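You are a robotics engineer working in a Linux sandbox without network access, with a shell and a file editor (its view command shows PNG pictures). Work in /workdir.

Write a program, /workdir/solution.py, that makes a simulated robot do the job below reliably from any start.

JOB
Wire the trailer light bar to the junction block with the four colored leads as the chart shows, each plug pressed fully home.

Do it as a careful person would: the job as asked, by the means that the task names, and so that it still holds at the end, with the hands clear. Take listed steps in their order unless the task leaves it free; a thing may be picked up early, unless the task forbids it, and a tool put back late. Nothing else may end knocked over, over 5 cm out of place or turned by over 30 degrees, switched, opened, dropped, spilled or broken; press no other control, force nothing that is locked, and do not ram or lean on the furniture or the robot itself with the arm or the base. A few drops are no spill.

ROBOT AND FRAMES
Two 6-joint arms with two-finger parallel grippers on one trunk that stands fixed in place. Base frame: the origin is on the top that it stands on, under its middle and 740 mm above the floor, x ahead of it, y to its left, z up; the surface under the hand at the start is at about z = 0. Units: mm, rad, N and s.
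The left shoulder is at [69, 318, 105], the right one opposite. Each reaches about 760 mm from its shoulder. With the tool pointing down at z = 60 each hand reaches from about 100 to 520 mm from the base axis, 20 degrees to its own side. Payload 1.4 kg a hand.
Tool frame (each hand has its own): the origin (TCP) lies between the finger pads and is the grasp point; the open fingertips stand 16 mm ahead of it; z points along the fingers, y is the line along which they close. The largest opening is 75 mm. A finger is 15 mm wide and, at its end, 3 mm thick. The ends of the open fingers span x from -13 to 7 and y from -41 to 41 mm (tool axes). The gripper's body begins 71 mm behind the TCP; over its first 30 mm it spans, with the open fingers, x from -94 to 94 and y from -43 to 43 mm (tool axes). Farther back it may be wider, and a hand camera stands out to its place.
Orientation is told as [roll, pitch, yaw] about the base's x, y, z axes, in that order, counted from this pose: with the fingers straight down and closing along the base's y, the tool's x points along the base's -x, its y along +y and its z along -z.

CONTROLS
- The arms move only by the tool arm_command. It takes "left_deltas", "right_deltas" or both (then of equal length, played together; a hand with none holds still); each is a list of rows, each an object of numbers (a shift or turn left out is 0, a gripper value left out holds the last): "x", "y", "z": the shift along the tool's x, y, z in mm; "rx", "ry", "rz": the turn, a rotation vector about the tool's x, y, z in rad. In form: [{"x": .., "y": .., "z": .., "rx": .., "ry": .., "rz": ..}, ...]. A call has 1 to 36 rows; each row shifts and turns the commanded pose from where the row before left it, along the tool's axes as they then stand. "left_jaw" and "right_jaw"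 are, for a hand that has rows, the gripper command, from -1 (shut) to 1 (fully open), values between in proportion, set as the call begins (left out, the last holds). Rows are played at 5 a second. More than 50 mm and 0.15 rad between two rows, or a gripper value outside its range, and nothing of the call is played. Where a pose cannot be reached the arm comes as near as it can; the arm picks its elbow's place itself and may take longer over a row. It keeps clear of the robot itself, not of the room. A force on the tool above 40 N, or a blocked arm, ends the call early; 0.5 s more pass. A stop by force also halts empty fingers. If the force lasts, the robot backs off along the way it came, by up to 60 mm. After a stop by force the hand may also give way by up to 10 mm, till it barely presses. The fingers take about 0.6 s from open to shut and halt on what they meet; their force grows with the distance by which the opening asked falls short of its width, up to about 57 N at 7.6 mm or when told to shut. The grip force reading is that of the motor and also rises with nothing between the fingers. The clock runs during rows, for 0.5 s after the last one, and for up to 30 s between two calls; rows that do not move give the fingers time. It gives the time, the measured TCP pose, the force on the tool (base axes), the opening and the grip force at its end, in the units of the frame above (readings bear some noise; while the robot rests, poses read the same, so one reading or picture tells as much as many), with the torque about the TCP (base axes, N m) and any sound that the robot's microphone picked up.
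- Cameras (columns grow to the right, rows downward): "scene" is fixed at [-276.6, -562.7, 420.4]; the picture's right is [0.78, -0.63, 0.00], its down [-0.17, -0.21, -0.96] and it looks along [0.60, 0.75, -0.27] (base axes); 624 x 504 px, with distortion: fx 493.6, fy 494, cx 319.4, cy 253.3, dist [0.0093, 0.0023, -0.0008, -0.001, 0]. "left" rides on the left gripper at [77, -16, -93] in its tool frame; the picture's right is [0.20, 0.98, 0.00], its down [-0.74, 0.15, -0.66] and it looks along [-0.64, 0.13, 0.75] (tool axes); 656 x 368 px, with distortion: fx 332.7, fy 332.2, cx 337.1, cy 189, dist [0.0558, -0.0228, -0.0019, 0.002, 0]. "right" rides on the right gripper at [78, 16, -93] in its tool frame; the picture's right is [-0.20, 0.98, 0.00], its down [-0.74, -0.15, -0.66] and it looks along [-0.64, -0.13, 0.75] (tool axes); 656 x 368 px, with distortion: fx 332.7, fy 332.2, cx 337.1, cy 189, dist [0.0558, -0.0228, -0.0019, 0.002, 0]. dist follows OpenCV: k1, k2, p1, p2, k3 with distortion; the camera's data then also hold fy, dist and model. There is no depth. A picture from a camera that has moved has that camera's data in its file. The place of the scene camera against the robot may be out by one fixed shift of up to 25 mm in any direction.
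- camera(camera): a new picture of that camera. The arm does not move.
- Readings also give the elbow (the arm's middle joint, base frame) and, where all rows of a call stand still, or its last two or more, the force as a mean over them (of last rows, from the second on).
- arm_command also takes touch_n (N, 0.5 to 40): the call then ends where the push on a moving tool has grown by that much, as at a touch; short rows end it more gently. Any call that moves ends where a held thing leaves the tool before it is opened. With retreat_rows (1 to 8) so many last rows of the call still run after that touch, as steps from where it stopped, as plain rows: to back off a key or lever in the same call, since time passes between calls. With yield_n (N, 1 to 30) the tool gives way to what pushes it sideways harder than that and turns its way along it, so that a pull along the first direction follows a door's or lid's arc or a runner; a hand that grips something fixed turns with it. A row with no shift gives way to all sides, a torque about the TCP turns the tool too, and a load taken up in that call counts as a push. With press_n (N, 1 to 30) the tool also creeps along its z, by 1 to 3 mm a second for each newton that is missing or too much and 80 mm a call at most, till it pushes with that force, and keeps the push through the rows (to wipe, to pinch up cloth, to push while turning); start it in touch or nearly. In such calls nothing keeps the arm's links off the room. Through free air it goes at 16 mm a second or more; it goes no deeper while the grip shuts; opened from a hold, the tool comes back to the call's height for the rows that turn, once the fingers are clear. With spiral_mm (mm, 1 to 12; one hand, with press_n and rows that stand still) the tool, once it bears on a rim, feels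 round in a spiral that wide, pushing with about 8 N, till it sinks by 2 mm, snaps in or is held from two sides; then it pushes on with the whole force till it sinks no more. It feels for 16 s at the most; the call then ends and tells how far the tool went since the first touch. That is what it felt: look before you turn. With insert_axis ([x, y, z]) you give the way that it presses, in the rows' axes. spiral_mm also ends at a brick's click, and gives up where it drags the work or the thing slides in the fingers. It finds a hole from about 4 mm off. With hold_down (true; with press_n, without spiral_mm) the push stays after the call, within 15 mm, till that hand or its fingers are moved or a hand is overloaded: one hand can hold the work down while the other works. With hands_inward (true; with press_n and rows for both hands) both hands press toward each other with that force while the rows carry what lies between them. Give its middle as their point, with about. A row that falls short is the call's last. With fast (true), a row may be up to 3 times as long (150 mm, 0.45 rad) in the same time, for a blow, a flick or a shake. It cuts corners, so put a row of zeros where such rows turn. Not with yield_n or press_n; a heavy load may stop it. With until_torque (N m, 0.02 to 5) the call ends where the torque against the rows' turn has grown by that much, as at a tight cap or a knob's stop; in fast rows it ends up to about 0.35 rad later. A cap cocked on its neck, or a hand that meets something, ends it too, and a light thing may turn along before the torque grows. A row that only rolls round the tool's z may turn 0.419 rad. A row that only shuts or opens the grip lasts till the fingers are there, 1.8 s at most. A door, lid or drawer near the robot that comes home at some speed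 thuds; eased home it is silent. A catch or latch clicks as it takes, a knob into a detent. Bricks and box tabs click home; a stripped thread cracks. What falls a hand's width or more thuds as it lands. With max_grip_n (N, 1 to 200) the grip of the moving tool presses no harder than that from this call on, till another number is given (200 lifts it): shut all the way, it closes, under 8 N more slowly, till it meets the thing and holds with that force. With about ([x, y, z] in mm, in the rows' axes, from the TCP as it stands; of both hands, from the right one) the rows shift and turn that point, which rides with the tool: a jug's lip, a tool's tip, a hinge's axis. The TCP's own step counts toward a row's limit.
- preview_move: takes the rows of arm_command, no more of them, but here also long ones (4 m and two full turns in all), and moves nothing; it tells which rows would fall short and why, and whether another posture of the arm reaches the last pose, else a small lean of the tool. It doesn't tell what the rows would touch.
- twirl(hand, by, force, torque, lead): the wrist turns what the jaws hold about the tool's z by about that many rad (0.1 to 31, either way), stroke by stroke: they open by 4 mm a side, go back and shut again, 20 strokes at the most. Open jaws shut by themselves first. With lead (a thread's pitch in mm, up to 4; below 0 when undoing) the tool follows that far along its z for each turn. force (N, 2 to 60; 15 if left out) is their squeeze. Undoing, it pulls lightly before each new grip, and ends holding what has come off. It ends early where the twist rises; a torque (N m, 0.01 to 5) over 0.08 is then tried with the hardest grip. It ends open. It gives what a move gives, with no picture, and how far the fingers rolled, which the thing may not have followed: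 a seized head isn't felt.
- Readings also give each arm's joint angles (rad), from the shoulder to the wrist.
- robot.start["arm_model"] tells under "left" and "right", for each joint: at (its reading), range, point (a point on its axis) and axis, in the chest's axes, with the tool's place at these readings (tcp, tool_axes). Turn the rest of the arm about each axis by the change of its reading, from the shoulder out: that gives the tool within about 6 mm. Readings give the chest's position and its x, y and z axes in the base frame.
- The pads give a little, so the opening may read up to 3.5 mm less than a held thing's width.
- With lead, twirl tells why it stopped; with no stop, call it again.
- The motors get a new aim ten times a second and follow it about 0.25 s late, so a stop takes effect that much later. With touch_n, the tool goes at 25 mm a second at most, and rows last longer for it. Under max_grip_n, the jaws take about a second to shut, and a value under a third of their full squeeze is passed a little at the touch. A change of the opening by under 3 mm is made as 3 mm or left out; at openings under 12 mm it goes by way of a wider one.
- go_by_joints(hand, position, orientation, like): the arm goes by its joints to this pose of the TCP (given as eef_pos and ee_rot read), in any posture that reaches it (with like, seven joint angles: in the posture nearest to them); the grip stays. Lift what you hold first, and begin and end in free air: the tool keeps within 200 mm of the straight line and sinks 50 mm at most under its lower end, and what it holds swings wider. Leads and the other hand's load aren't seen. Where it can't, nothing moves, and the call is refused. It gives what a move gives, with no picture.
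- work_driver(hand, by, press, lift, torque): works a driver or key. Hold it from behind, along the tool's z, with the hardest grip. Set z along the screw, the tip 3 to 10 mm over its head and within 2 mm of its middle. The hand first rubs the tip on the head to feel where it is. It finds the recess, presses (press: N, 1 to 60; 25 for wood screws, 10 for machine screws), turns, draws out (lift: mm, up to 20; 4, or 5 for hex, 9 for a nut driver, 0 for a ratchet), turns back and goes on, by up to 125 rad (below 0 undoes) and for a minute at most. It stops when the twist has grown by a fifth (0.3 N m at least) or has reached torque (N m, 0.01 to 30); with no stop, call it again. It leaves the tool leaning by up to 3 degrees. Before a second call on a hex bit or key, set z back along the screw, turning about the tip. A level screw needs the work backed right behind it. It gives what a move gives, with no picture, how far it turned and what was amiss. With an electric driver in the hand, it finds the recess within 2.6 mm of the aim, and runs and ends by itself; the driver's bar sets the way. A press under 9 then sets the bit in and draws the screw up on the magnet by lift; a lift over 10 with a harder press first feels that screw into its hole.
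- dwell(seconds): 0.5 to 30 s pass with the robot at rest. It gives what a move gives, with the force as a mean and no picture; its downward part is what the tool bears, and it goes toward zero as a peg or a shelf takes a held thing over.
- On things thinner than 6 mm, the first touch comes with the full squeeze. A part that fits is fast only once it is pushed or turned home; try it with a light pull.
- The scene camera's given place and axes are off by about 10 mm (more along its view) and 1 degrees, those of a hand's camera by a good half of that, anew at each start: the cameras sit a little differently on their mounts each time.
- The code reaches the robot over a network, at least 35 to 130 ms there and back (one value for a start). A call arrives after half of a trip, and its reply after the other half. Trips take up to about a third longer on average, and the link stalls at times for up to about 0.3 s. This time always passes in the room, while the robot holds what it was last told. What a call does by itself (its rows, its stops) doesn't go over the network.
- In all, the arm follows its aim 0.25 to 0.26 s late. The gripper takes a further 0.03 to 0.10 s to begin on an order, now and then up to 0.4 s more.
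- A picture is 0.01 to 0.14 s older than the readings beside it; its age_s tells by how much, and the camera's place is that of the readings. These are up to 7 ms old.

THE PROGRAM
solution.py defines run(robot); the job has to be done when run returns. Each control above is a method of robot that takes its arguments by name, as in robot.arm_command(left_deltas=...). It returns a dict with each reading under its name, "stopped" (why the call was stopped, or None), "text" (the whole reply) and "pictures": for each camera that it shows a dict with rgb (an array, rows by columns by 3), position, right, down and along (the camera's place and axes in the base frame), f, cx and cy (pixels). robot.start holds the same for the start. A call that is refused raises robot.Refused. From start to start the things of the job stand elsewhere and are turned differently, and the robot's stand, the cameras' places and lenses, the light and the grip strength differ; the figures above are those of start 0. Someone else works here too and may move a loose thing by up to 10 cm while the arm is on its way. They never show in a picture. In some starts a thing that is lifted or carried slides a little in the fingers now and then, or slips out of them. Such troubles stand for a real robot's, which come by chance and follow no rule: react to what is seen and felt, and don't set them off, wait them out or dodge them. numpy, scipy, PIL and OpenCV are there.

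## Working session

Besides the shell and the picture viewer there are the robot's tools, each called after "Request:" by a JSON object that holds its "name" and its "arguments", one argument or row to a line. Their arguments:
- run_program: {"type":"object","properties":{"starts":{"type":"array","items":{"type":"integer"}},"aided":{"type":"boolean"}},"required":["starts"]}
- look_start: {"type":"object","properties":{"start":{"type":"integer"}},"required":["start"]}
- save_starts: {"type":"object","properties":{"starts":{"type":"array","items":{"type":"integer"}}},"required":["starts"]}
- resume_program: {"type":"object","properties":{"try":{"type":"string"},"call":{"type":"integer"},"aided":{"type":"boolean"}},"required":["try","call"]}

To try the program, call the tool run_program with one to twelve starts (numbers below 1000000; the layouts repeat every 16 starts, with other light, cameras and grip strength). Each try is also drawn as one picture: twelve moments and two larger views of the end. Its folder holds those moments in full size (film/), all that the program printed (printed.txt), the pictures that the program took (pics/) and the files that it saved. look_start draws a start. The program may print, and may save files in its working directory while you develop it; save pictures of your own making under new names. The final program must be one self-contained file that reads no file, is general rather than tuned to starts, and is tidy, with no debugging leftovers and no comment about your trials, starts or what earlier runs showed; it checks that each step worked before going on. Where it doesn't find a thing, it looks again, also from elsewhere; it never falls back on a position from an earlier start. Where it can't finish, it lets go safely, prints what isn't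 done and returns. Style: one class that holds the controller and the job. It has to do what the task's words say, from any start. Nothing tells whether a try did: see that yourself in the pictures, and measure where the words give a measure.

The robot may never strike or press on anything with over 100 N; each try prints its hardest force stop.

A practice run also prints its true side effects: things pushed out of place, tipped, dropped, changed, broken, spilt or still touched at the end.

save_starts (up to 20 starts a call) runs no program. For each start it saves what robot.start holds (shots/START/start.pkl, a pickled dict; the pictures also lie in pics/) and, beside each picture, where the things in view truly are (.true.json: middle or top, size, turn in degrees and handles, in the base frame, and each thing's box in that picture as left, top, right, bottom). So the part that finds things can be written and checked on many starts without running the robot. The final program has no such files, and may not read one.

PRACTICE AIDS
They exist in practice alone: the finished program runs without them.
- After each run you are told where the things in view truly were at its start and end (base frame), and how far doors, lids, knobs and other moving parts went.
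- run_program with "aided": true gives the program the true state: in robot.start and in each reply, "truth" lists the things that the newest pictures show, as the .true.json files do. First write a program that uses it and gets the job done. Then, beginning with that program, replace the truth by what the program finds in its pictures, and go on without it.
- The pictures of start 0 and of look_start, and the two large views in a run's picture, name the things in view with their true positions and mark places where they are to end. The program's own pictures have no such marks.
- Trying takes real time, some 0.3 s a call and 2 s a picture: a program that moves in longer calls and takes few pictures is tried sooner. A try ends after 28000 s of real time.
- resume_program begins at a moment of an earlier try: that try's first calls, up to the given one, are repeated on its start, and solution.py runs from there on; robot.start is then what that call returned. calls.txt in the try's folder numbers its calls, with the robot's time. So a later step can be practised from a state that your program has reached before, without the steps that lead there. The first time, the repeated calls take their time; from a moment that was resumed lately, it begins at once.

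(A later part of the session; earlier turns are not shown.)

```bash
cd /workdir; cat parts/e_job.py
```

```text
    # ------------------------------------------------------- finding the work

    def view_of(self, target, distance, jaw=None, **options):
        self.travel(self.vantage(np.asarray(target, float), distance, **options), jaw=jaw)
        return self.look()

    def survey(self):
        """Finds the fixture and calibrates arm and camera on the sockets' rings."""
        views = []
        for x, y, azimuth in ((320, 250, -120), (320, 250, 120), (350, 100, 150), (350, 400, -150), (250, 250, 180)):
            views.append(self.view_of((x, y, 20), 330, jaw=75, azimuth=np.radians(azimuth)))
            if self.learn(views[-1]):
                break
        else:
            raise Trouble("the block and the bar were not found")
        for u, v, distance, azimuth, tilt in ((70, 70, 280, -90, 35), (0, 0, 200, -120, -10), (158, 0, 230, 180, -15),
                                              (0, 0, 200, 120, -10), (70, -70, 280, 90, 35), (60, 0, 330, 120, 30)):
            views.append(self.view_of(self.from_fixture([u, v, 30]), distance, azimuth=np.radians(azimuth),
                                      tilt=np.radians(tilt), height=100))
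            self.learn(views[-1])
        self.tips = self.find_fingertips(views)
        self.adjust()
        self.learn_bench(views)
        for view in views:
            self.note_plugs(view)

    def note_plugs(self, view):
        """Remembers the loose plugs that a view shows, and gives them by colour."""
        found = {}
        for colour, names in CHART.items():
            count = sum(name not in self.seated for name in names)
            found[colour] = [plug[1:] for plug in self.find_plugs(view, colour)[:count]] if count else []
            older = [old for old in self.loose[colour]
                     if all(np.linalg.norm(old[0] - new[0]) > 20 for new in found[colour])]
            self.loose[colour] = (found[colour] + older)[:count]
        return found

    def search(self, colour):
        """Yields the loose plugs of a colour, view by view, beginning where they were last seen."""
        spots = self.from_fixture([[u, v, 0] for u, v in SEARCH_SPOTS])
        if self.loose[colour]:
            last = np.mean([middle for middle, _ in self.loose[colour]], 0)
            spots = np.vstack([last, spots[np.argsort(np.linalg.norm(spots - last, axis=1))]])
        for spot in spots:
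            try:
                view = self.view_of(spot, 290, jaw=OPEN, height=150)
            except Trouble:
                continue
            plugs = self.note_plugs(view)[colour]
            if not plugs:
                plugs = [plug[1:] for plug in self.find_plugs(view, colour, raised=True)
                         if self.confirm(view, *plug[1:])[2] > 0.43]
            if plugs:
                yield plugs

    def other_plugs(self, points, middle):
        """How far points are from the known loose plugs, apart from the one at middle."""
        gaps = [segment_distance(points, other - 20 * heading(direction), other + 20 * heading(direction)) - 7
                for plugs in self.loose.values() for other, direction in plugs if np.linalg.norm(other - middle) > 12]
        return np.min(gaps + [np.full(points.shape[:-1], 999.0)], 0)

    # ----------------------------------------------------------- taking a plug

    def plan_grasp(self, middle, direction, doubt):
        """The best way to take a lying plug, as (cost, place of the pinch, tool axes, plug's angle), or None."""
        flips, swings, tilts, leans, shifts = grid([0, np.pi], [0, 0.2, -0.2, 0.4, -0.4], [0.5, 0.35, 0.2, 0, -0.25],
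                                                   [0, 0.15, -0.15, 0.3, -0.3], [0, 3, -3])
        axes = hand_frame(direction + flips + swings, tilts, leans)
        place = middle - 3 * heading(direction) + np.outer(shifts, heading(direction + np.pi / 2))
        ends = np.array([[x, y, 16] for x in (6, -7) for y in (-9, 9)]) - PINCH
        place[:, 2] = middle[2] - 7 - (axes @ ends.T)[:, 2].min(1)
        cost = np.where(flips > 0, 3 + abs(tilts - 0.1), 2 * abs(0.5 - tilts))
        cost += 2 * abs(swings) + 2 * abs(leans) + 0.08 * abs(shifts) + doubt * abs(tilts)
        good = (flips > 0) | (tilts >= 0)
        for rise in (50, 20, 2):
            q = inverse(place + rise * UP - axes @ PINCH, axes)
            good[good] = self.feasible(q[good], OPEN, room=0.5, body=4, margin=0.03)
        if not good.any():
            return None
        centres, radii = self.spheres(*forward(q[good]), OPEN)
        gaps = self.room_gaps(q[good] , OPEN) + 99 * (middle[2] > 20) * (radii < 3.5)
        gaps = np.minimum(gaps, self.other_plugs(centres, middle) - radii)
        cost = cost[good] + 2 * (1 + doubt) * ramp(gaps / (3 + 0.5 * radii), 1, 0).max(1)
        k = np.flatnonzero(good)[cost.argmin()]
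        return cost.min(), place[k], axes[k], (-np.pi / 2 if flips[k] else np.pi / 2) - tilts[k]

    def choose(self, colour, doubt):
        """The plug to take next. Of two, the one farther out goes first, as it would be pushed farther still."""
        for plugs in self.search(colour):
            plans = [(self.plan_grasp(middle, direction, doubt), middle, direction) for middle, direction in plugs]
            plans = [(plan[0] - 0.04 * abs(self.to_fixture(middle)[0] + 20), middle, direction)
                     for plan, middle, direction in plans if plan]
            if plans:
                return min(plans, key=lambda plan: plan[0])[1:]
        raise Trouble(f"no {colour} plug was found within reach")

    def pick(self, colour, middle, direction, doubt):
        """Takes a lying plug and lifts it a little; gives how it sits in the fingers."""
        plan = self.plan_grasp(middle, direction, doubt)
        for rise in (50, 22):
            _, place, axes, angle = plan
            if rise == 50 or np.linalg.norm(turn_between(self.pose()[1], axes)) > 0.6:
                self.travel(inverse(place + rise * UP - axes @ PINCH, axes), jaw=OPEN)
            else:
                self.follow(self.line(place + rise * UP, axes, PINCH))
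            view = self.look()
            plugs = self.find_plugs(view, colour, near=middle, raised=middle[2] > 20)
            plugs = [plug for plug in plugs if np.linalg.norm(plug[1] - middle) < 20]
            if plugs:
                _, middle, direction = plugs[0]
            else:
                *seen, strength = self.confirm(view, middle, direction)
                if strength > 0.43:
                    middle, direction = seen
                elif rise == 50:
                    raise Trouble(f"the {colour} plug is not where it was")
            plan = self.plan_grasp(middle, direction, doubt)
            if plan is None:
                raise Trouble(f"the {colour} plug is out of reach")
        _, place, axes, angle = plan
        self.follow(self.line(place + 15 * UP, axes, PINCH))
        self.follow(self.line(place - 2.5 * UP, axes, PINCH, step=6), free=False)
        if self.where(PINCH)[2] > place[2] + 5.5:
            raise Trouble(f"the hand did not get down to the {colour} plug")
        self.grip(0, force=14, pause=5)
        self.loose[colour] = [plug for plug in self.loose[colour] if np.linalg.norm(plug[0] - middle) > 20]
        self.follow(self.line(place + 35 * UP, axes, PINCH, step=12))
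        guess = np.r_[PINCH + (BALL + 3) * np.array([np.sin(angle), 0, np.cos(angle)]), angle]
        if not 11 < self.opening() < 18.5:
            self.loose[colour].append((middle, direction))
            raise Trouble(f"the {colour} plug was missed")
        return guess if angle < 0 else self.check_hold(colour, guess, [2.5, 0.5, 2.5, 0.1])

    def holding(self):
        return 11 < self.opening() < 18.5

    def check_hold(self, colour, guess, spread, view=None):
        if not self.holding():
            raise Trouble(f"the {colour} plug slipped out")
        self.hold, strength = self.see_hold(view or self.look(), guess, spread)
        if strength < 0.36:
            raise Trouble(f"the {colour} plug does not sit well in the fingers")
        return self.hold

    def carry(self, goal):
        """Moves a held plug: low for a short way, else above the other leads."""
        near = np.linalg.norm((forward(goal)[0] - self.pose()[0])[:2]) < 130
        self.travel(goal, 80 if near else TRANSIT, pace=0.9)

    def lay_down(self, colour, hold):
        """Lays the held plug on a free part of the bench, turned so that it is easy to take."""
        ball, plug_axes = self.held(hold)
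        pinch = ball - BALL * plug_axes[:, 2]
        here, pointing = self.where(pinch), self.pose()[1][:, 0] * np.sign(hold[3])
        u, v, directions = grid(np.arange(-160, 61, 20), np.arange(-340, 341, 20), np.radians(np.arange(0, 360, 20)))
        places = self.from_fixture(np.c_[u, v, np.full(len(u), 9)])
        good = np.min([box_distance(np.c_[u, v], box[[0, 2]], box[[1, 3]]) for box in SOLIDS], 0) > 38
        good &= self.other_plugs(places, here) > 30
        for name in CHART[colour]:
            if name in self.seated:
                good &= np.linalg.norm(places - self.socket(name), axis=1) < 330
        tilt = np.clip(np.sign(hold[3]) * np.pi / 2 - hold[3], -0.4, 0.5)
        axes = hand_frame(directions + np.pi * (hold[3] < 0), tilt)
        for frames, back in ((hand_frame(directions, 0.35), 0), (axes, 0), (axes, 40)):
            q = inverse(places + back * (0.6 * UP - heading(directions)) - frames @ pinch, frames)
            good[good] = self.feasible(q[good], OPEN, room=3, body=15, margin=0.25 if back == 0 else 0.05)
        if not good.any():
            raise Trouble("there is no place to lay the plug")
        swing = wrap(directions - np.arctan2(pointing[1], pointing[0]))
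        miss = places - here - (50 + 40 * abs(swing))[:, None] * heading(directions - swing / 2)
        k = np.flatnonzero(good)[(np.linalg.norm(miss, axis=1) + 30 * abs(swing))[good].argmin()]
        self.carry(q[k])
        self.follow(self.line(places[k] + 8 * max(0, 1 - abs(hold[3])) * UP, axes[k], pinch, step=10), free=False)
        self.let_go()
        self.loose[colour].insert(0, (places[k], directions[k]))

    def let_go(self):
        self.unload()
        self.grip(OPEN, pause=2)
        self.hold = None

    # ------------------------------------------------------ standing a plug up

    def plan_pivot(self, hold):
        """Joint paths to an end wall of the block and along the turn, and the way the fingers push."""
        plans = []
        for side in (-1, 1):
            inward = -side * self.fixture[1][:, 1]
            azimuth = np.arctan2(inward[1], inward[0])
            wall = self.from_fixture([-34, side * BLOCK_END, 0])
            for ease in (0, 0.12, 0.24):
                tilt = min(np.clip(0.8 - hold[3], -0.5, 0) + ease, 0)
                first = hand_frame(azimuth, tilt)
                nail = wall - (PIN_RADIUS + 1) * inward + 7 * UP + first @ (NAIL - hold[:3])
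                t = np.r_[0, 0, np.linspace(0, 1, 12)]
                axes = hand_frame(azimuth, tilt + t * (PIVOT_TILT - tilt))
                places = nail + np.outer(t, wall + 23.5 * UP - nail)
                places[:2] += np.outer([14, 7], 0.5 * UP - inward)
                path = inverse(places - axes @ NAIL, axes)
                path[2:] += np.outer(3 * t[2:], self.deflection(path[-1], NAIL, inward))
                if (self.joint_margin(path) > 0.03).all() and self.body_clearance(path, 14).min() > 6:
                    gap = self.room_gaps(path, 14)[:, :len(HAND)].min()
                    crowded = self.other_plugs(wall - np.outer([8, 25], inward), self.where(PINCH)).min() < 12
                    cost = (np.linalg.norm(wall - self.where(PINCH)) / 150 + abs(path[0, 5] - self.joints()[5]) / 2
                            + 5 * ease + 4 * ramp(gap, 12, 0) + 3 * crowded)
                    plans.append((cost, path, inward))
        if not plans:
            raise Trouble("the ends of the block are out of reach")
        return min(plans, key=lambda plan: plan[0])[1:]

    def stand_up(self, colour, hold):
        """Turns the plug in the slackened fingers by easing its pin against an end wall of the block."""
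        path, inward = self.plan_pivot(hold)
        self.carry(path[0])
        if not self.holding():
            raise Trouble(f"the {colour} plug slipped out")
        self.follow(path[1:2], jaw=0, force=2, pause=5)
        harder = path[-1] + np.outer([1, 2, 2], self.deflection(path[-1], NAIL, inward))
        self.follow(np.vstack([path[2:], harder]), free=False)
        self.grip(0, force=200)
        self.unload()
        axes = hand_frame(np.arctan2(inward[1], inward[0]), 0)
        self.follow(self.line(self.where(NAIL) - 22 * inward + 36 * UP, axes, NAIL, step=12))
        return self.check_hold(colour, np.array([1.5, 0, 36, 0.37]), [1.5, 0.5, 3, 0.13])

    # ------------------------------------------------------------ plugging in

    def plan_insertion(self, name, hold, avoid):
        """The tool axes that hold the plug upright over a socket, with room to press and a view of the hole."""
        hole, ball = self.socket(name), hold[:3]
        azimuths = np.radians(np.arange(0, 360, 5))
        axes = hand_frame(azimuths, -hold[3])
        good = np.ones(len(azimuths), bool)
        for rise, margin in ((40, 0.03), (18, 0.06), (-8, 0.1)):
            q = inverse(hole + rise * UP - axes @ ball, axes)
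            good[good] = self.feasible(q[good], OPEN, room=2, body=10, margin=margin)
        pressed = q[good] + 34 * self.deflection(q[good], ball, -UP)
        good[good] = (self.joint_margin(pressed) > 0.02) & (self.body_clearance(pressed, 14) > 6)
        if not good.any():
            raise Trouble(f"socket {name} is out of reach")
        q, axes, azimuths = q[good], axes[good], azimuths[good]
        cost = 0.5 * abs(q[:, 5] - self.joints()[5]) + ramp(self.room_clearance(q, OPEN), 15, 0)
        eyes = hole + 18 * UP + axes @ (self.mount[0] - ball)
        for other in self.seated:
            for z in (15, 35, 60):
                cost += 0.6 * ramp(segment_distance(self.socket(other) + z * UP, eyes, hole), 26, 12)
        for azimuth in avoid:
            cost += 1.5 * ramp(abs(wrap(azimuths - azimuth)), 0.7, 0)
        k = cost.argmin()
        avoid.append(azimuths[k])
        return axes[k]

    def probe(self, place, axes, ball, depth):
        """Lowers the pin lightly on a place of a socket; gives the height at which it comes to rest."""
        self.follow(np.vstack([self.line(place + 10 * UP, axes, ball, step=6),
                               [inverse(place + z * UP - axes @ ball, axes) for z in (8, 6)]]))
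        self.follow(self.line(place - depth * UP, axes, ball, step=2.5), free=False)
        height = self.where(ball)[2] - PIN_RADIUS - place[2]
        return height

    def rise(self, ball, height):
        place = self.where(ball)
        self.follow(self.line(np.r_[place[:2], height], None, ball, step=6))

    def press(self, axes, ball, hole):
        """Presses the entered plug down until it has snapped and bottomed; tells whether it did."""
        goal = inverse(np.r_[self.where(ball)[:2], hole[2] - 7.5] - axes @ ball, axes)
        push = self.deflection(goal, ball, -UP)
        self.heard = ""
        for force, rows in ((21, 8), (28, 3), (34, 3)):
            snapped = "snap" in self.heard
            done = self.play(np.linspace(self.command, goal - self.offset + force * push, rows + 1)[1:])
            if snapped or not done:
                break
        self.unload()
        return "snap" in self.heard or self.where(ball)[2] - PIN_RADIUS < hole[2] - 9

    def insert(self, colour, name, hold, avoid):
        axes, hole = self.plan_insertion(name, hold, avoid), self.socket(name)
        self.travel(inverse(hole + 18 * UP - axes @ hold[:3], axes), pace=0.9)
        view = self.look()
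        ball = self.check_hold(colour, hold, [0.8, 0.3, 1.2, 0.04], view)[:3]
        ring = self.trace_ring(self.yellowness(view["rgb"]), self.camera(view), hole, least=0.45)
        if ring is not None:
            hole = ring[0]
        ahead = unit(axes[:, 0] * [1, 1, 0])
        aside = np.cross(UP, ahead)
        height = self.probe(hole + 7 * aside, axes, ball, 2) + TOUCH_GIVE
        self.rise(ball, hole[2] + 9)
        if abs(height) < 4:
            sight = unit(ball - self.mount[0])
            ball = ball - height * sight / (axes @ sight)[2]
        for x, y in ((0, 0), (0, 0), (2, 0), (-2, 0), (0, 2.5), (0, -2.5), (4, 0), (-4, 0)):
            if not self.holding():
                raise Trouble(f"the {colour} plug slipped out")
            if self.probe(hole + x * ahead + y * aside, axes, ball, 3.5) < -2 and self.press(axes, ball, hole):
                self.grip(OPEN, pause=2)
                self.hold = None
                self.rise(ball, hole[2] + 38)
                self.seated[name] = colour
                return True
            self.rise(ball, hole[2] + 9)
        self.rise(ball, hole[2] + 38)
        return False

    # ----------------------------------------------------------------- the job

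    def connect(self, colour, name, doubt):
        for _ in range(3):
            self.hold = self.pick(colour, *self.choose(colour, doubt), doubt)
            if self.hold[3] > 0:
                break
            self.lay_down(colour, self.hold)
        else:
            raise Trouble(f"the {colour} plug could not be turned")
        for _ in range(2):
            if self.stand_up(colour, self.hold)[3] < 0.62:
                break
        else:
            raise Trouble(f"the {colour} plug did not stand up")
        avoid = []
        if not any(self.insert(colour, name, self.hold, avoid) for _ in range(2)):
            raise Trouble(f"the {colour} plug did not go into socket {name}")

    def recover(self, colour):
        """Frees the hand after a setback, laying down what it holds."""
        try:
            if self.hold is not None and self.holding():
                self.lay_down(colour, self.hold)
                return
        except Trouble:
            pass
        self.let_go()

    def work(self):
        for colour, name in ORDER:
            for attempt in range(3):
                if name not in self.seated:
                    try:
                        self.connect(colour, name, attempt)
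                    except Trouble as trouble:
                        self.report(trouble)
                        self.recover(colour)

    def report(self, trouble):
        print(trouble)

    def run(self):
        home = self.reading()
        self.survey()
        self.work()
        self.travel(home + self.offset)
```

```bash
cd /workdir; cat parts/c_vision.py parts/d_plugs.py
```

```text
    # ---------------------------------------------------------------- camera

    def look(self):
        picture = self.robot.camera(camera="left")["pictures"]["left"]
        return {"rgb": picture["rgb"].astype(np.float32), "q": self.reading(), "opening": self.opening()}

    def camera(self, view):
        position, axes = forward(view["q"] + self.offset)
        return position + axes @ self.mount[0], axes @ self.mount[1]

    def project(self, points, camera):
        p = (points - camera[0]) @ camera[1]
        depth = np.maximum(p[..., 2], 1.0)
        x, y = np.clip(p[..., 0] / depth, -1.6, 1.6), np.clip(p[..., 1] / depth, -1.6, 1.6)
        k1, k2, p1, p2 = self.distortion[:4]
        r = np.minimum(x * x + y * y, 2.0)
        gain = 1 + r * (k1 + r * k2)
        bent = np.stack([x * gain + 2 * p1 * x * y + p2 * (r + 2 * x * x),
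                         y * gain + 2 * p2 * x * y + p1 * (r + 2 * y * y)], -1)
        return bent * np.diag(self.lens)[:2] + self.lens[:2, 2]

    def rays(self, pixels):
        flat = cv2.undistortPoints(np.array(pixels, float).reshape(-1, 1, 2), self.lens, self.distortion)[:, 0]
        return np.column_stack([flat, np.ones(len(flat))])

    @staticmethod
    def cast(rays, camera, height):
        """Where rays of the camera meet the level plane at height."""
        d = np.einsum("...ij,...j->...i", camera[1], rays)
        return camera[0] + d * ((height - camera[0][..., 2:]) / d[..., 2:])

    def in_picture(self, pixels, border=2):
        return ((pixels > border) & (pixels < np.array(self.size) - 1 - border)).all(-1)

    def top_view(self, image, camera, height, low, high):
        """The picture laid on a level plane at 1 mm a pixel, rows along x, and where it is valid."""
        x, y = np.mgrid[low[0]:high[0], low[1]:high[1]]
        points = np.stack([x, y, np.full(x.shape, height)], -1)
        pixels = self.project(points, camera).astype(np.float32)
        valid = self.in_picture(pixels) & (unit(points - camera[0])[..., 2] < -0.33)
        return cv2.remap(image, pixels, None, cv2.INTER_LINEAR, borderMode=cv2.BORDER_REPLICATE), valid

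    # ----------------------------------------------------------- calibration

    @staticmethod
    def yellowness(rgb):
        return np.maximum(np.minimum(rgb[..., 0], 1.15 * rgb[..., 1]) - rgb[..., 2], 0)

    def trace_ring(self, yellow, camera, centre, least=0.7):
        """The middle of a socket's yellow ring and the rays to its rim, or None."""
        spokes = heading(np.arange(32) * np.pi / 16)
        radii = RING_RADIUS + np.arange(-3, 3.01, 0.2)
        for _ in range(3):
            pixels = self.project(centre + spokes[:, None] * radii[:, None], camera)
            profile = sample(yellow, pixels)
            drop = np.maximum(profile[:, :-2] - profile[:, 2:], 0) ** 3
            reach = (drop * radii[1:-1]).sum(1) / (drop.sum(1) + 1e-6)
            inner, outer = profile[:, :5].mean(1), profile[:, -5:].mean(1)
            clear = self.in_picture(pixels).all(1) & (inner - outer > 12) & (outer < 0.5 * inner)
            design = np.column_stack([spokes[:, :2], np.ones(32)])
            for limit in (1.2, 0.7, 0.45):
                if clear.mean() < least:
                    return None
                weights = design[clear].T @ design[clear] + np.diag([0, 0, 4])
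                fit = np.linalg.solve(weights, design[clear].T @ (reach[clear] - RING_RADIUS))
                clear &= abs(design @ fit + RING_RADIUS - reach) < limit
            rim = centre + spokes[clear] * reach[clear, None]
            centre = centre + [fit[0], fit[1], 0]
        if clear.mean() < least or abs(fit[2]) > 1.3:
            return None
        return centre, unit((rim - camera[0]) @ camera[1])

    def find_rings(self, view):
        camera, yellow = self.camera(view), self.yellowness(view["rgb"])
        low = np.array([100, -100])
        top, valid = self.top_view(yellow, camera, SOCKET_Z, low, (560, 650))
        radius = np.hypot(*np.mgrid[-13:14, -13:14])
        template = np.clip(np.minimum(radius - 4.0, RING_RADIUS - radius) + 0.5, 0, 1).astype(np.float32)
        score = cv2.matchTemplate(top, template, cv2.TM_CCOEFF_NORMED) * valid[13:-13, 13:-13]
        peaks = np.argwhere((score > 0.6) & (score == cv2.dilate(score, np.ones((15, 15)))))
        rings = [self.trace_ring(yellow, camera, np.array([*(low + 13 + p), SOCKET_Z])) for p in peaks[:60]]
        return [ring for ring in rings if ring is not None]

    def name_rings(self, rings):
        """Tells which socket each ring is; finds the fixture from their pattern if it is still unknown."""
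        names = list(SOCKETS)
        pattern = np.array([complex(*SOCKETS[name]) for name in names])
        seen = np.array([complex(*centre[:2]) for centre, _ in rings])
        if self.fixture is None:
            guesses = [(seen[i] - pattern[k] * spin, spin)
                       for i in range(len(seen)) for j in range(i) for k in range(8) for m in range(8) if k != m
                       for spin in [(seen[i] - seen[j]) / (pattern[k] - pattern[m])]
                       if abs(abs(spin) - 1) < 0.12 and spin.real > 0.5]
        else:
            origin, spin = complex(*self.fixture[0][:2]), complex(*self.fixture[1][:2, 0])
            guesses = [(s - p * spin, spin) for s in seen for p in pattern if abs(s - p * spin - origin) < 20]
        best = (0, {}, None)
        for origin, spin in guesses:
            gaps = abs(seen[:, None] - origin - pattern * spin)
            score = np.maximum(1 - (gaps.min(0) / 9) ** 2, 0).sum()
            if score > best[0]:
                found = {names[k]: rings[gaps[:, k].argmin()][1] for k in np.flatnonzero(gaps.min(0) < 9)}
                best = (score, found, (np.array([origin.real, origin.imag, 0]), turn(np.angle(spin) * UP)))
        if self.fixture is None:
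            if len(best[1]) < 5:
                return {}
            self.fixture = best[2]
        return best[1]

    def adjust(self):
        """Fits the joints' zeros, the camera's mount and the fixture's place to all sightings."""
        count = len(self.sightings)
        rims = [(i, SOCKETS[name], rays) for i, (_, rings) in enumerate(self.sightings) for name, rays in rings.items()]
        index = np.concatenate([[i] * len(rays) for i, _, rays in rims])
        places = np.concatenate([[(*place, SOCKET_Z)] * len(rays) for _, place, rays in rims])
        rays = np.concatenate([rays for _, _, rays in rims])
        angles = np.array([q for q, _ in self.sightings])

        def unpack(x):
            return ((self.nominal_mount[0] + x[6:9], self.nominal_mount[1] @ turn(x[9:12])),
                    (x[12:15], turn(x[15] * UP)))

        def errors(x):
            mount, fixture = unpack(x)
            position, axes = forward(angles + x[:6] + x[17:].reshape(-1, 6))
            camera = (position + axes @ mount[0])[index], (axes @ mount[1])[index]
            centres = places @ fixture[1].T + fixture[0]
            miss = np.linalg.norm(self.cast(rays, camera, centres[:, 2:]) - centres, axis=1) - RING_RADIUS - x[16]
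            tips = [(unit((tip - mount[0]) @ mount[1]) - ray) / 0.002 for tip, ray in self.tips]
            return np.concatenate([miss * 500 / np.linalg.norm(centres - camera[0], axis=1), *tips])

        spread = np.r_[0.003, 0.008, 0.008, 0.05, 0.02, 0.05, [5] * 3, [0.008] * 3, 1e3, 1e3, 4, 1, 0.2, [0.003] * (6 * count)]
        x = np.r_[self.offset, self.mount[0] - self.nominal_mount[0], turn_between(self.nominal_mount[1], self.mount[1]),
                  self.fixture[0], turn_between(np.eye(3), self.fixture[1])[2], 0, np.zeros(6 * count)]
        for step in range(7):
            e = errors(x)
            jacobian = np.zeros((len(e), len(x)))
            for k in range(17):
                jacobian[:, k] = (errors(x + 1e-6 * (np.arange(len(x)) == k)) - e) / 1e-6
            for i in range(count):
                rows = np.flatnonzero(index == i)
                jacobian[rows, 17 + 6 * i:23 + 6 * i] = jacobian[rows, :6]
            weighted = jacobian.T / (1 + (e / (2 + 30 * 0.3 ** step)) ** 2)
            x -= np.linalg.solve(weighted @ jacobian + np.diag(spread ** -2), weighted @ e + x / spread ** 2)
        self.offset = x[:6]
        self.mount, self.fixture = unpack(x)

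    def learn(self, view):
        rings = self.name_rings(self.find_rings(view))
        if len(rings) >= 2:
            self.sightings.append((view["q"], rings))
            self.adjust()
        return rings

    def find_fingertips(self, views):
        """Sights the fingertips: they are what stays dark in all of the views."""
        red = np.mean([view["rgb"][..., 0] for view in views], 0)
        half = np.mean([view["opening"] for view in views]) / 2
        tips = []
        for side in (-1, 1):
            tip = FINGERTIP * [1, side, 1] + [0, side * half - 0.5, 0]
            steps = np.arange(-12, 12, 0.25)
            pixels = self.project(tip, self.mount) + np.stack(np.meshgrid(steps, steps), -1)
            patch = sample(red, pixels)
            dark, light = np.percentile(patch[-16:], 15), np.median(patch[:32, 24:72])
            labels = cv2.connectedComponents((patch < 0.55 * dark + 0.45 * light).astype(np.uint8))[1]
            rows, columns = np.nonzero(labels == labels[-1, patch[-1].argmin()])
            end = columns[rows < rows.min() + 8]
            if light > 1.3 * dark and rows.min() > 8 and np.ptp(end) < 45:
                tips.append((tip, unit(self.rays(pixels[rows.min(), int(round(end.mean()))])[0])))
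        return tips

    # ---------------------------------------------------------- seeing plugs

    def learn_bench(self, views):
        """The bench's colour, against which the leads' colours are judged."""
        points = self.from_fixture([[u, v, 0] for u in range(-140, -60, 8) for v in range(-280, 280, 8)])
        colours = []
        for view in views:
            pixels = self.project(points, self.camera(view))
            u, v = pixels[self.in_picture(pixels)].astype(int).T
            colours.append(view["rgb"][v, u][self.finger_mask(view)[v, u] == 0])
        self.bench = np.median(np.log(np.vstack(colours) + 1), 0)

    def likeness(self, view, colour):
        """How much each pixel looks like a lead of that colour, from 0 to 1."""
        logs = np.log(cv2.GaussianBlur(view["rgb"], (0, 0), 0.8) + 1) - self.bench
        red, warm, light = logs[..., 0] - logs[..., 1], logs[..., 1] - logs[..., 2], logs[..., 1]
        if colour == "green":
            like = ramp(red + 0.3 * np.maximum(warm - 0.3, 0), -0.22, -0.45) * ramp(warm - red, 0.15, 0.35)
        elif colour == "yellow":
            like = ramp(warm - 0.7 * red, 0.12, 0.4) * ramp(red, -0.45, -0.32) * ramp(red, 0.25, 0.12)
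        elif colour == "brown":
            like = ramp(red - 0.35 * warm + 0.05 * light, 0.04, 0.11) * ramp(red, 0.55, 0.4) * ramp(warm, 0.35, 0.2)
        else:
            like = (ramp(red + warm, -0.1, -0.26) * ramp(red, -0.4, -0.3) * ramp(warm, 0.1, 0)
                    * ramp(light, -0.35, 0.05))
        return like.astype(np.float32)

    def finger_mask(self, view, margin=2):
        mask = np.zeros(self.size[::-1], np.uint8)
        for side in (-1, 1):
            sections = (FINGER_SECTIONS + [0, view["opening"] / 2, 0]) * [1, side, 1]
            for pair in zip(sections, sections[1:]):
                corners = self.project(np.vstack(pair), self.mount)
                cv2.fillConvexPoly(mask, cv2.convexHull(np.round(corners).astype(np.int32)), 1)
        mask[-30:, self.size[0] // 4:] = 1
        return cv2.dilate(mask, np.ones((2 * margin + 1,) * 2))

    def solid_mask(self, view, boxes):
        """The pixels that boxes of the fixture's frame cover."""
        mask, camera = np.zeros(self.size[::-1], np.uint8), self.camera(view)
        for u0, u1, v0, v1, top in boxes:
            cuts = np.linspace(v0, v1, int((v1 - v0) / 60) + 2)
            for ends in zip(cuts, cuts[1:]):
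                corners = self.from_fixture([[u, v, z] for u in (u0, u1) for v in ends for z in (9, top)])
                if (unit(corners - camera[0]) @ camera[1][:, 2]).min() > 0.25:
                    pixels = np.round(self.project(corners, camera)).astype(np.int32)
                    cv2.fillConvexPoly(mask, cv2.convexHull(pixels), 1)
        return mask

    def surface(self, points):
        """The height of the bench or the fixture under points."""
        local = self.to_fixture(points)
        u, v = local[..., 0], local[..., 1]
        height = np.zeros(u.shape)
        for u0, u1, v0, v1, top in SOLIDS:
            height = np.maximum(height, top * ((u > u0) & (u < u1) & (v > v0) & (v < v1)))
        return height + self.fixture[0][2]

    def fit_plug(self, like, hidden, camera, pose_of, spread, widths=(2.0, 0.8)):
        """Fits a plug's outline to a likeness picture; pose_of turns the unknowns into its pose.

        Gives the unknowns and the overlap of outline and picture, from 0 to 1.
        """
        def outline(x, pixels):
            centre, axes = pose_of(x)
            return [hull_distance(self.project(centre + part @ axes.T, camera), pixels) for part in PLUG]

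        def errors(x):
            drawn = ramp(np.min(outline(x[:-1], pixels)[:3], 0) - x[-1], width * scale, -width * scale)
            return drawn - seen

        spread = np.append(spread, 0.35)
        x = np.zeros(len(spread))
        for width in widths:
            centre, axes = pose_of(x[:-1])
            scale = self.lens[0, 0] / max((centre - camera[0]) @ camera[1][:, 2], 60)
            corners = self.project(centre + np.vstack(PLUG) @ axes.T, camera)
            low = np.maximum(corners.min(0) - 6 * scale, 0).astype(int)
            high = np.minimum(corners.max(0) + 6 * scale, self.size).astype(int)
            stride = max(1, int(width * scale / 1.5))
            pixels = np.mgrid[low[0]:max(high[0], low[0]):stride, low[1]:max(high[1], low[1]):stride].reshape(2, -1).T
            parts = outline(x[:-1], pixels)
            near = (np.min(parts[:3], 0) < (3 + width) * scale) & (parts[3] > 0.5 * scale)
            pixels = pixels[near & (hidden[pixels[:, 1], pixels[:, 0]] == 0)]
            if len(pixels) * stride ** 2 < 250 * scale ** 2:
                return x[:-1], 0.0
            seen = like[pixels[:, 1], pixels[:, 0]]
            for _ in range(5):
                e = errors(x)
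                jacobian = np.stack([(errors(x + 0.01 * step) - e) / 0.01 for step in np.diag(spread)], 1)
                gain = 2.0 * stride ** 2
                step = np.linalg.solve(gain * jacobian.T @ jacobian + np.eye(len(x)), gain * jacobian.T @ e + x / spread)
                x = np.clip(x - spread * np.clip(step, -0.7, 0.7), -2.5 * spread, 2.5 * spread)
        drawn = errors(x) + seen
        return x[:-1], np.minimum(drawn, seen).sum() / (np.maximum(drawn, seen).sum() + 1e-6)

    @staticmethod
    def lying(direction, pitch=0.0):
        """The axes of a plug that lies with its pin toward direction."""
        return hand_frame(direction, np.pi / 2 - pitch)

    def find_plugs(self, view, colour, near=None, raised=False):
        """The plugs of a colour that lie on the bench, or on the fixture, as (overlap, middle, pin's direction)."""
        camera, like = self.camera(view), self.likeness(view, colour)
        seated = [(u - 10, u + 10, v - 10, v + 10, SOCKET_Z + 40) for u, v in map(SOCKETS.get, self.seated)]
        hidden = self.finger_mask(view) | self.solid_mask(view, seated + list(SOLIDS[-3:]))
        if not raised:
            hidden |= self.solid_mask(view, SOLIDS[SOLIDS[:, 4] > 20] + [-1, 1, -1, 1, 1])
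        x, y = np.mgrid[-60:470:2, -250:780:2] if near is None else np.mgrid[-40:41:2, -40:41:2] + near[:2, None, None]
        points = np.stack([x, y, np.zeros(x.shape)], -1)
        points[..., 2] = self.surface(points) + 7
        pixels = self.project(points, camera)
        valid = self.in_picture(pixels) & (unit(points - camera[0])[..., 2] < -0.55) & (np.hypot(x, y) > 60)
        valid &= (points[..., 2] > self.fixture[0][2] + 25) == raised
        top = sample(cv2.GaussianBlur(like * (1 - hidden), (0, 0), 1), pixels) * valid
        core = cv2.GaussianBlur(top, (0, 0), 2.0)
        score = core - cv2.GaussianBlur(top, (0, 0), 8.0)
        peaks = np.argwhere((core > 0.55) & (score > 0.25) & (score == cv2.dilate(score, np.ones((9, 9)))))

        def attempt(middle, direction):
            fit, overlap = self.fit_plug(like, hidden, camera, lambda x: (middle + x[:3], self.lying(direction + x[3], x[4])),
                                         [8, 8, 0.5, 0.4, 0.03], (3.0, 1.8, 0.8))
            return overlap, middle + fit[:3], direction + fit[3]

        found = []
        for i, j in sorted(peaks, key=lambda p: -score[tuple(p)])[:8]:
            start = points[i, j]
            offsets = points[..., :2] - start[:2]
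            weight = top * np.exp(-(offsets ** 2).sum(-1) / 500)
            axis = np.angle((weight * (offsets @ [1, 1j]) ** 2).sum()) / 2
            best = max((attempt(start, axis + swing) for swing in (0, np.pi)), key=lambda t: t[0])
            if 0.4 < best[0] < 0.8:
                best = max([best] + [attempt(start, axis + swing) for swing in (0.9, 2.2, -0.9, -2.2)], key=lambda t: t[0])
            if best[0] > 0.5:
                best = max(best, attempt(best[1], best[2] + np.pi), key=lambda t: t[0])
            found.append(best)
        plugs = []
        for plug in sorted(found, key=lambda t: -t[0]):
            shown = self.project(plug[1] + np.outer([-12, 0, 12], heading(plug[2])), camera)
            whole = self.in_picture(shown).all() and not sample(hidden, shown).any()
            if whole and plug[0] > 0.66 and all(np.linalg.norm(plug[1] - other[1]) > 12 for other in plugs):
                plugs.append(plug)
        return plugs

    @staticmethod
    def outline(ball, axes, eye):
        """Points on the edges of plugs, given by the middle of the pin's round end, and the edges' normals."""
        ball, (front, side, axis) = ball[:, None], np.moveaxis(axes[:, None], -1, 0)
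        sight = unit(ball - eye)
        across = unit(np.cross(side, sight))
        upper = 7 * front * np.sign((sight * axis).sum(-1, keepdims=True))
        far = np.sign((sight * side).sum(-1, keepdims=True))
        nose, rear = ball - (BALL - SHOULDER_Z) * axis, ball - (BALL + SHOULDER_Z) * axis
        arc = np.linspace(-1.35, 1.35, 7)[:, None]
        outward = np.cos(arc) * across + np.sin(arc) * side
        edges = [(ball + PIN_RADIUS * outward, outward),
                 (nose + upper + np.c_[[-5, -4, -3, 3, 4, 5]] * side, across),
                 (rear - upper + np.c_[[-5.5, -5, 5, 5.5]] * side, across),
                 (rear + upper + np.c_[[-4.5, -2, 2, 4.5]] * side, across)]
        for sign in (-1, 1):
            edges.append((rear - np.c_[[5.5, 7.5, 9.3]] * axis + sign * np.c_[[3.4, 3.05, 2.7]] * side, side))
            edges.append((nose - np.c_[[1.5, 3.5, 5.5]] * axis + sign * (7 * side + 5 * far * front), side))
        return (np.concatenate([points for points, _ in edges], 1),
                np.concatenate([np.broadcast_to(normals, points.shape) for points, normals in edges], 1))

    def match_edges(self, view, camera, pose_of, guess, spread):
        """Fits a plug's edges to a picture; gives the unknowns and the edges' strength, from 0 to 1."""
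        image = np.log(cv2.GaussianBlur(view["rgb"], (0, 0), 0.7) + 12)

        def strength(x):
            points, normals = self.outline(*pose_of(x), camera[0])
            reach = np.linalg.norm(points - camera[0], axis=-1, keepdims=True) / 300 * normals
            inner, outer = (cv2.remap(image, self.project(points + step, camera).astype(np.float32), None,
                                      cv2.INTER_LINEAR, borderMode=cv2.BORDER_REPLICATE) for step in (-reach, reach))
            contrast = np.linalg.norm(inner - outer, axis=-1)
            return (contrast / (contrast + 0.3)).mean(1)

        x = guess + 1.3 * np.multiply(spread, self.random.normal(size=(12000, len(guess))))
        for shrink in (0.3, 0.12, 0.05, 0):
            merit = 130 * strength(x) - (((x - guess) / spread) ** 2).sum(1)
            x = np.repeat(x[np.argsort(-merit)[:40]], 60, 0)
            x += shrink * np.multiply(spread, self.random.normal(size=x.shape))
        return x[0], strength(x[:1])[0]

    def confirm(self, view, middle, direction, spread=3.0):
        """A lying plug's middle and direction from its edges, and their strength."""
        def pose_of(x):
            return np.c_[x[:, :2], np.full(len(x), middle[2])] + BALL * heading(x[:, 2]), self.lying(x[:, 2])

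        fit, strength = self.match_edges(view, self.camera(view), pose_of, np.r_[middle[:2], direction], [spread, spread, 0.08])
        return np.r_[fit[:2], middle[2]], fit[2], strength

    @staticmethod
    def held(hold):
        """The pin's round end and the plug's axes in the tool frame.

        A hold is x, y and z of that end, and the plug's angle from the fingers toward the camera.
        """
        return hold[..., :3], turn(hold[..., 3:] * [0, 1, 0])

    def see_hold(self, view, guess, spread):
        return self.match_edges(view, self.mount, self.held, guess, spread)
```

```bash
cd /workdir; cat dev.py; cat sm.sh pv.py last.sh vw.py th.py; cat parts/z_tail.py build.sh; ls runs
```

```text
import sys,pickle,time,traceback; sys.path.insert(0,'/workdir')
from sol import *
np.set_printoptions(precision=3, suppress=True, linewidth=220)
class Dev(Wiring):
    def __init__(s,robot):
        s.f=open('log.txt','w'); s.views=[]; s.calls=0; s.truth=[]; s.t0=time.time()
        s.snaps=[]; s.n=0
        class P:
            start=robot.start; Refused=robot.Refused
            def __getattr__(_,k):
                def f(**a):
                    s.n+=1; return getattr(robot,k)(**a)
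                return f
        super().__init__(P())
    def snap(s,name,*args):
        s.snaps.append(dict(n=s.n,name=name,args=args,state=pickle.dumps({k:v for k,v in s.__dict__.items() if k not in('robot','f','views','snaps','state','t0','truth')})))
        s.say('SNAP',len(s.snaps)-1,'call',s.n,name,[a for a in args if isinstance(a,str)])
    def stand_up(s,*a): s.snap('stand_up',*a); return super().stand_up(*a)
    def connect(s,*a): s.snap('connect',*a); return super().connect(*a)
    def say(s,*a): print(*a,file=s.f,flush=True)
    def play(s,commands,**k):
        r=super().play(commands,**k); L=s.state; s.calls+=1
        extra=[l[:160] for l in L['text'].split('\n') if not l.startswith(('stops so far','left_','right_','chest','t:','left joints allow','right joints allow','truth'))]
        fr=sys._getframe(1); names=[]
        while fr and len(names)<2:
            if fr.f_code.co_name not in('play','follow'): names.append(fr.f_code.co_name)
            fr=fr.f_back
        s.say('   .',len(commands),'<'.join(names),'t',L['t'],'p',s.pose()[0].round(1),'lag',(1000*(s.command-s.reading())).round(0),'F',L['left_ft_force'],'o',L['left_opening'],L['left_gripper_force'],extra or '')
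        return r
    def look(s):
        cam=s.robot.camera; got={}
        class R:
            def camera(_,**k): got.update(cam(**k)); return got
        r0=s.robot; s.robot=R()
        try: v=super().look()
        finally: s.robot=r0
        s.truth=got.get('truth',[]); v['id']=len(s.views)
        s.views.append(dict(rgb=cv2.imencode('.png',v['rgb'].astype(np.uint8)[...,::-1])[1],q=v['q'],opening=v['opening'],truth=s.truth,lag=s.command-s.reading(),offset=s.offset.copy(),mount=s.mount,fixture=s.fixture,lens=s.lens.copy(),t=s.state['t'],by=sys._getframe(1).f_code.co_name,seated=dict(s.seated)))
        s.say('  LOOK',v['id'],s.views[-1]['by']); return v
    def shift(s): f=s.fixture[0]; return f-[259.5,270 if f[1]>245 else 220,0]
    def tr(s,colour): return [(np.array(t['centre'])+s.shift(),t.get('tilt')) for t in s.truth if 'plug' in t['name'] and colour in t['name']]
    def find_plugs(s,view,colour,**k):
        r=super().find_plugs(view,colour,**k)
        if sys._getframe(1).f_code.co_name!='note_plugs': s.say('  find',view['id'],colour,k.get('raised') or '',[(float(round(o,2)),s.to_fixture(c).round().astype(int).tolist(),round(np.degrees(d)%360)) for o,c,d in r],'truth',[(s.to_fixture(c).round().astype(int).tolist(),t) for c,t in s.tr(colour)])
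        return r
    def see_hold(s,view,guess,spread):
        h,o=super().see_hold(view,guess,spread); p,R=s.pose(); T=sorted(s.tr(''),key=lambda t:np.linalg.norm(t[0]-p)); s.views[view['id']].update(guess=guess,hold=h,spread=spread)
        ball,ax=s.held(h)
        s.say('  HOLD',view['id'],h[:3].round(1),round(np.degrees(h[3])),'edge',round(o,2),'c',(ball-BALL*ax[:,2]).round(1),'tilt',round(np.degrees(np.arccos(-(R@ax)[2,2]))),'truth',*(((R.T@(T[0][0]-p)).round(1),T[0][1]) if T else '')); return h,o
    def confirm(s,view,m,d,**k):
        r=super().confirm(view,m,d,**k); s.say('  confirm',view['id'],m.round(),r[0].round(),round(r[2],2)); return r
    def pick(s,colour,middle,direction,doubt):
        pl=s.plan_grasp(middle,direction,doubt); s.say('PICK',colour,s.to_fixture(middle).round(),round(np.degrees(direction)%360),'cost',round(pl[0],2),'angle',round(np.degrees(pl[3])),'lean',round(np.degrees(pl[2][2,1]))); return super().pick(colour,middle,direction,doubt)
    def insert(s,colour,name,hold,avoid):
        s.snap('insert',colour,name,hold); s.say('INSERT',colour,name); r=super().insert(colour,name,hold,avoid); s.say('DONE' if r else 'FAILED',colour,name,'az',round(np.degrees(avoid[-1])),'t',s.state['t']); return r
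    def probe(s,place,axes,ball,depth):
        h=super().probe(place,axes,ball,depth); f=unit(axes[:,0]*[1,1,0]); e=s.where(ball)-place; s.say('  PROBE h',round(h,1),'off',round(e@f,1),round(e@np.cross(UP,f),1),'F',s.state['left_ft_force'][2]); return h
    def press(s,axes,ball,hole):
        r=super().press(axes,ball,hole); s.say('  PRESS',r,s.heard,'depth',round(s.where(ball)[2]-2.5-hole[2],1)); return r
    def trace_ring(s,y,c,centre,least=0.7):
        r=super().trace_ring(y,c,centre,least)
        if least<0.7: s.say('  RING',None if r is None else ((r[0]-centre).round(1),len(r[1])))
        return r
    def lay_down(s,colour,hold):
        s.snap('lay_down',colour,hold); super().lay_down(colour,hold); m,d=s.loose[colour][0]; s.say('LAID',colour,s.to_fixture(m).round(),round(np.degrees(d)))
    def report(s,t): s.say('TROUBLE',t)
    def save(s):
        st={k:v for k,v in s.robot.start.items() if k!='pictures'}; st['pictures']={'left':s.robot.start['pictures']['left']}
        pickle.dump(dict(start=st,views=s.views,snaps=s.snaps),open('views.pkl','wb')); s.say('real time',round(time.time()-s.t0),'calls',s.calls,'band',s.band*1000)
class Fake:
    def __init__(s,start): s.start=start
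def offline(run,cls=Wiring):
    d=pickle.load(open(run+'/views.pkl','rb')); w=cls(Fake(d['start']))
    for v in d['views']: v['rgb']=cv2.imdecode(v['rgb'],1)[...,::-1].astype(np.float32)
    return w,d['views']

def main(robot,cls=Dev):
    w=cls(robot)
    try: w.run()
    except Exception: w.say(traceback.format_exc())
    w.save()

def resume(robot,run,k,then,cls=Dev):
    d=pickle.load(open('/workdir/runs/'+run+'/views.pkl','rb')); sn=d['snaps'][k]
    now=robot.start
    class R:
        start=d['start']; Refused=robot.Refused
        def __getattr__(_,k): return getattr(robot,k)
    w=cls(R()); w.__dict__.update(pickle.loads(sn['state'])); w.state=now
    try: then(w,*sn['args'])
    except Exception: w.say(traceback.format_exc())
    w.save()
for s in "$@"; do R=$(ls -d /workdir/runs/*_start$s | tail -1); echo "== $R"; grep -E "^(TROUBLE|DONE|FAILED|LAID|real|Trace|[A-Za-z.]*Error|UNSEAT|RESULT|DRAG)|stopped|out of reach" $R/log.txt | sed 's/lag \[[^]]*\]//' | cut -c1-170; done
import sys,glob,re
for s in sys.argv[1:]:
    run=sorted(glob.glob('runs/*_start'+s))[-1]; L=open(run+'/log.txt').read().split('\n'); last=pick=''
    for i,l in enumerate(L):
        if l.startswith('PICK'): pick=l[5:]
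        if l.startswith('  HOLD'): last=l
        if l.startswith('SNAP') and 'stand_up' in l:
            res=next((m for m in L[i:] if m.startswith(('  HOLD','TROUBLE'))),'')
            pv=next((m for m in L[i:] if '15 stand_up' in m),'')
            y=re.search(r'p \[\s*\S+\s+(\S+)',pv); row=re.search(r'row (\d+)',pv)
            f=lambda h: re.sub(r'\s+',' ',re.sub(r'HOLD|edge|c \[.*\] tilt \d+ |truth','',h))
            print(s,'#'+l.split()[1],re.sub(r'\s+',' ',re.sub(r'cost|angle|lean','',pick)),'|',f(last),'->','+' if float(y[1])>270 else '-',f(res) if 'HOLD' in res else 'SLIP '+(row[1] if row else '?'))
R=$(ls -d /workdir/runs/*_start$1 | tail -1); echo $R; grep -v -e "$3zzzz" $R/log.txt | cut -c1-${2:-200}
import sys,glob,pickle,cv2,numpy as np
from mont import mont
# vw.py START cols scale ids... [crop x0,y0,x1,y1]
a=sys.argv[1:]
run=sorted(glob.glob('runs/*_start'+a[0]))[-1] if a[0].isdigit() else a[0]
d=pickle.load(open(run+'/views.pkl','rb'))
crop=None; ids=[]
for x in a[3:]:
    if ',' in x: crop=list(map(int,x.split(',')))
    elif '-' in x: i,j=map(int,x.split('-')); ids+=range(i,min(j+1,len(d['views'])))
    else: ids.append(int(x))
ims=[cv2.imdecode(d['views'][i]['rgb'],1) for i in ids]
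if crop: ims=[im[crop[1]:crop[3],crop[0]:crop[2]] for im in ims]
mont(ims,'tmp/m.png',int(a[1]),float(a[2]),0.8,[f"{i} {d['views'][i]['by']}" for i in ids])
from dev import *
import glob
run=sorted(glob.glob('runs/*_start'+sys.argv[1]))[-1] if sys.argv[1].isdigit() else sys.argv[1]
w,V=offline(run)
for i,v in enumerate(V):
    if v['opening']<17:
        p,R=forward(v['q']+v['offset']); f=v['fixture'][0]; sh=f-[259.5,270 if f[1]>245 else 220,0]
        T=sorted([(np.array(t['centre'])+sh,t.get('tilt'),t['name']) for t in v['truth'] if 'plug' in t['name']],key=lambda t:np.linalg.norm(t[0]-p))
        if T: print(i,v['by'],T[0][2][:6],(R.T@(T[0][0]-p)).round(1),'tilt',T[0][1],'tool tilt',round(np.degrees(np.arcsin(R[2,0]))),'o',v['opening'])

def run(robot):
    Wiring(robot).run()
cd /workdir; cat parts/[a-z]_*.py > sol.py
002_start1
003_start5
004_start5
005_start5
006_start11
006_start14
006_start5
007_start5
008_start5
009_start5
010_start5
011_start5
012_start16
012_start17
012_start18
012_start19
012_start20
012_start21
012_start22
012_start23
013_start24
013_start25
013_start26
013_start27
013_start28
013_start29
013_start30
013_start31
014_start17
015_start17
016_start17
017_start17
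018_start16
018_start17
018_start18
018_start19
```

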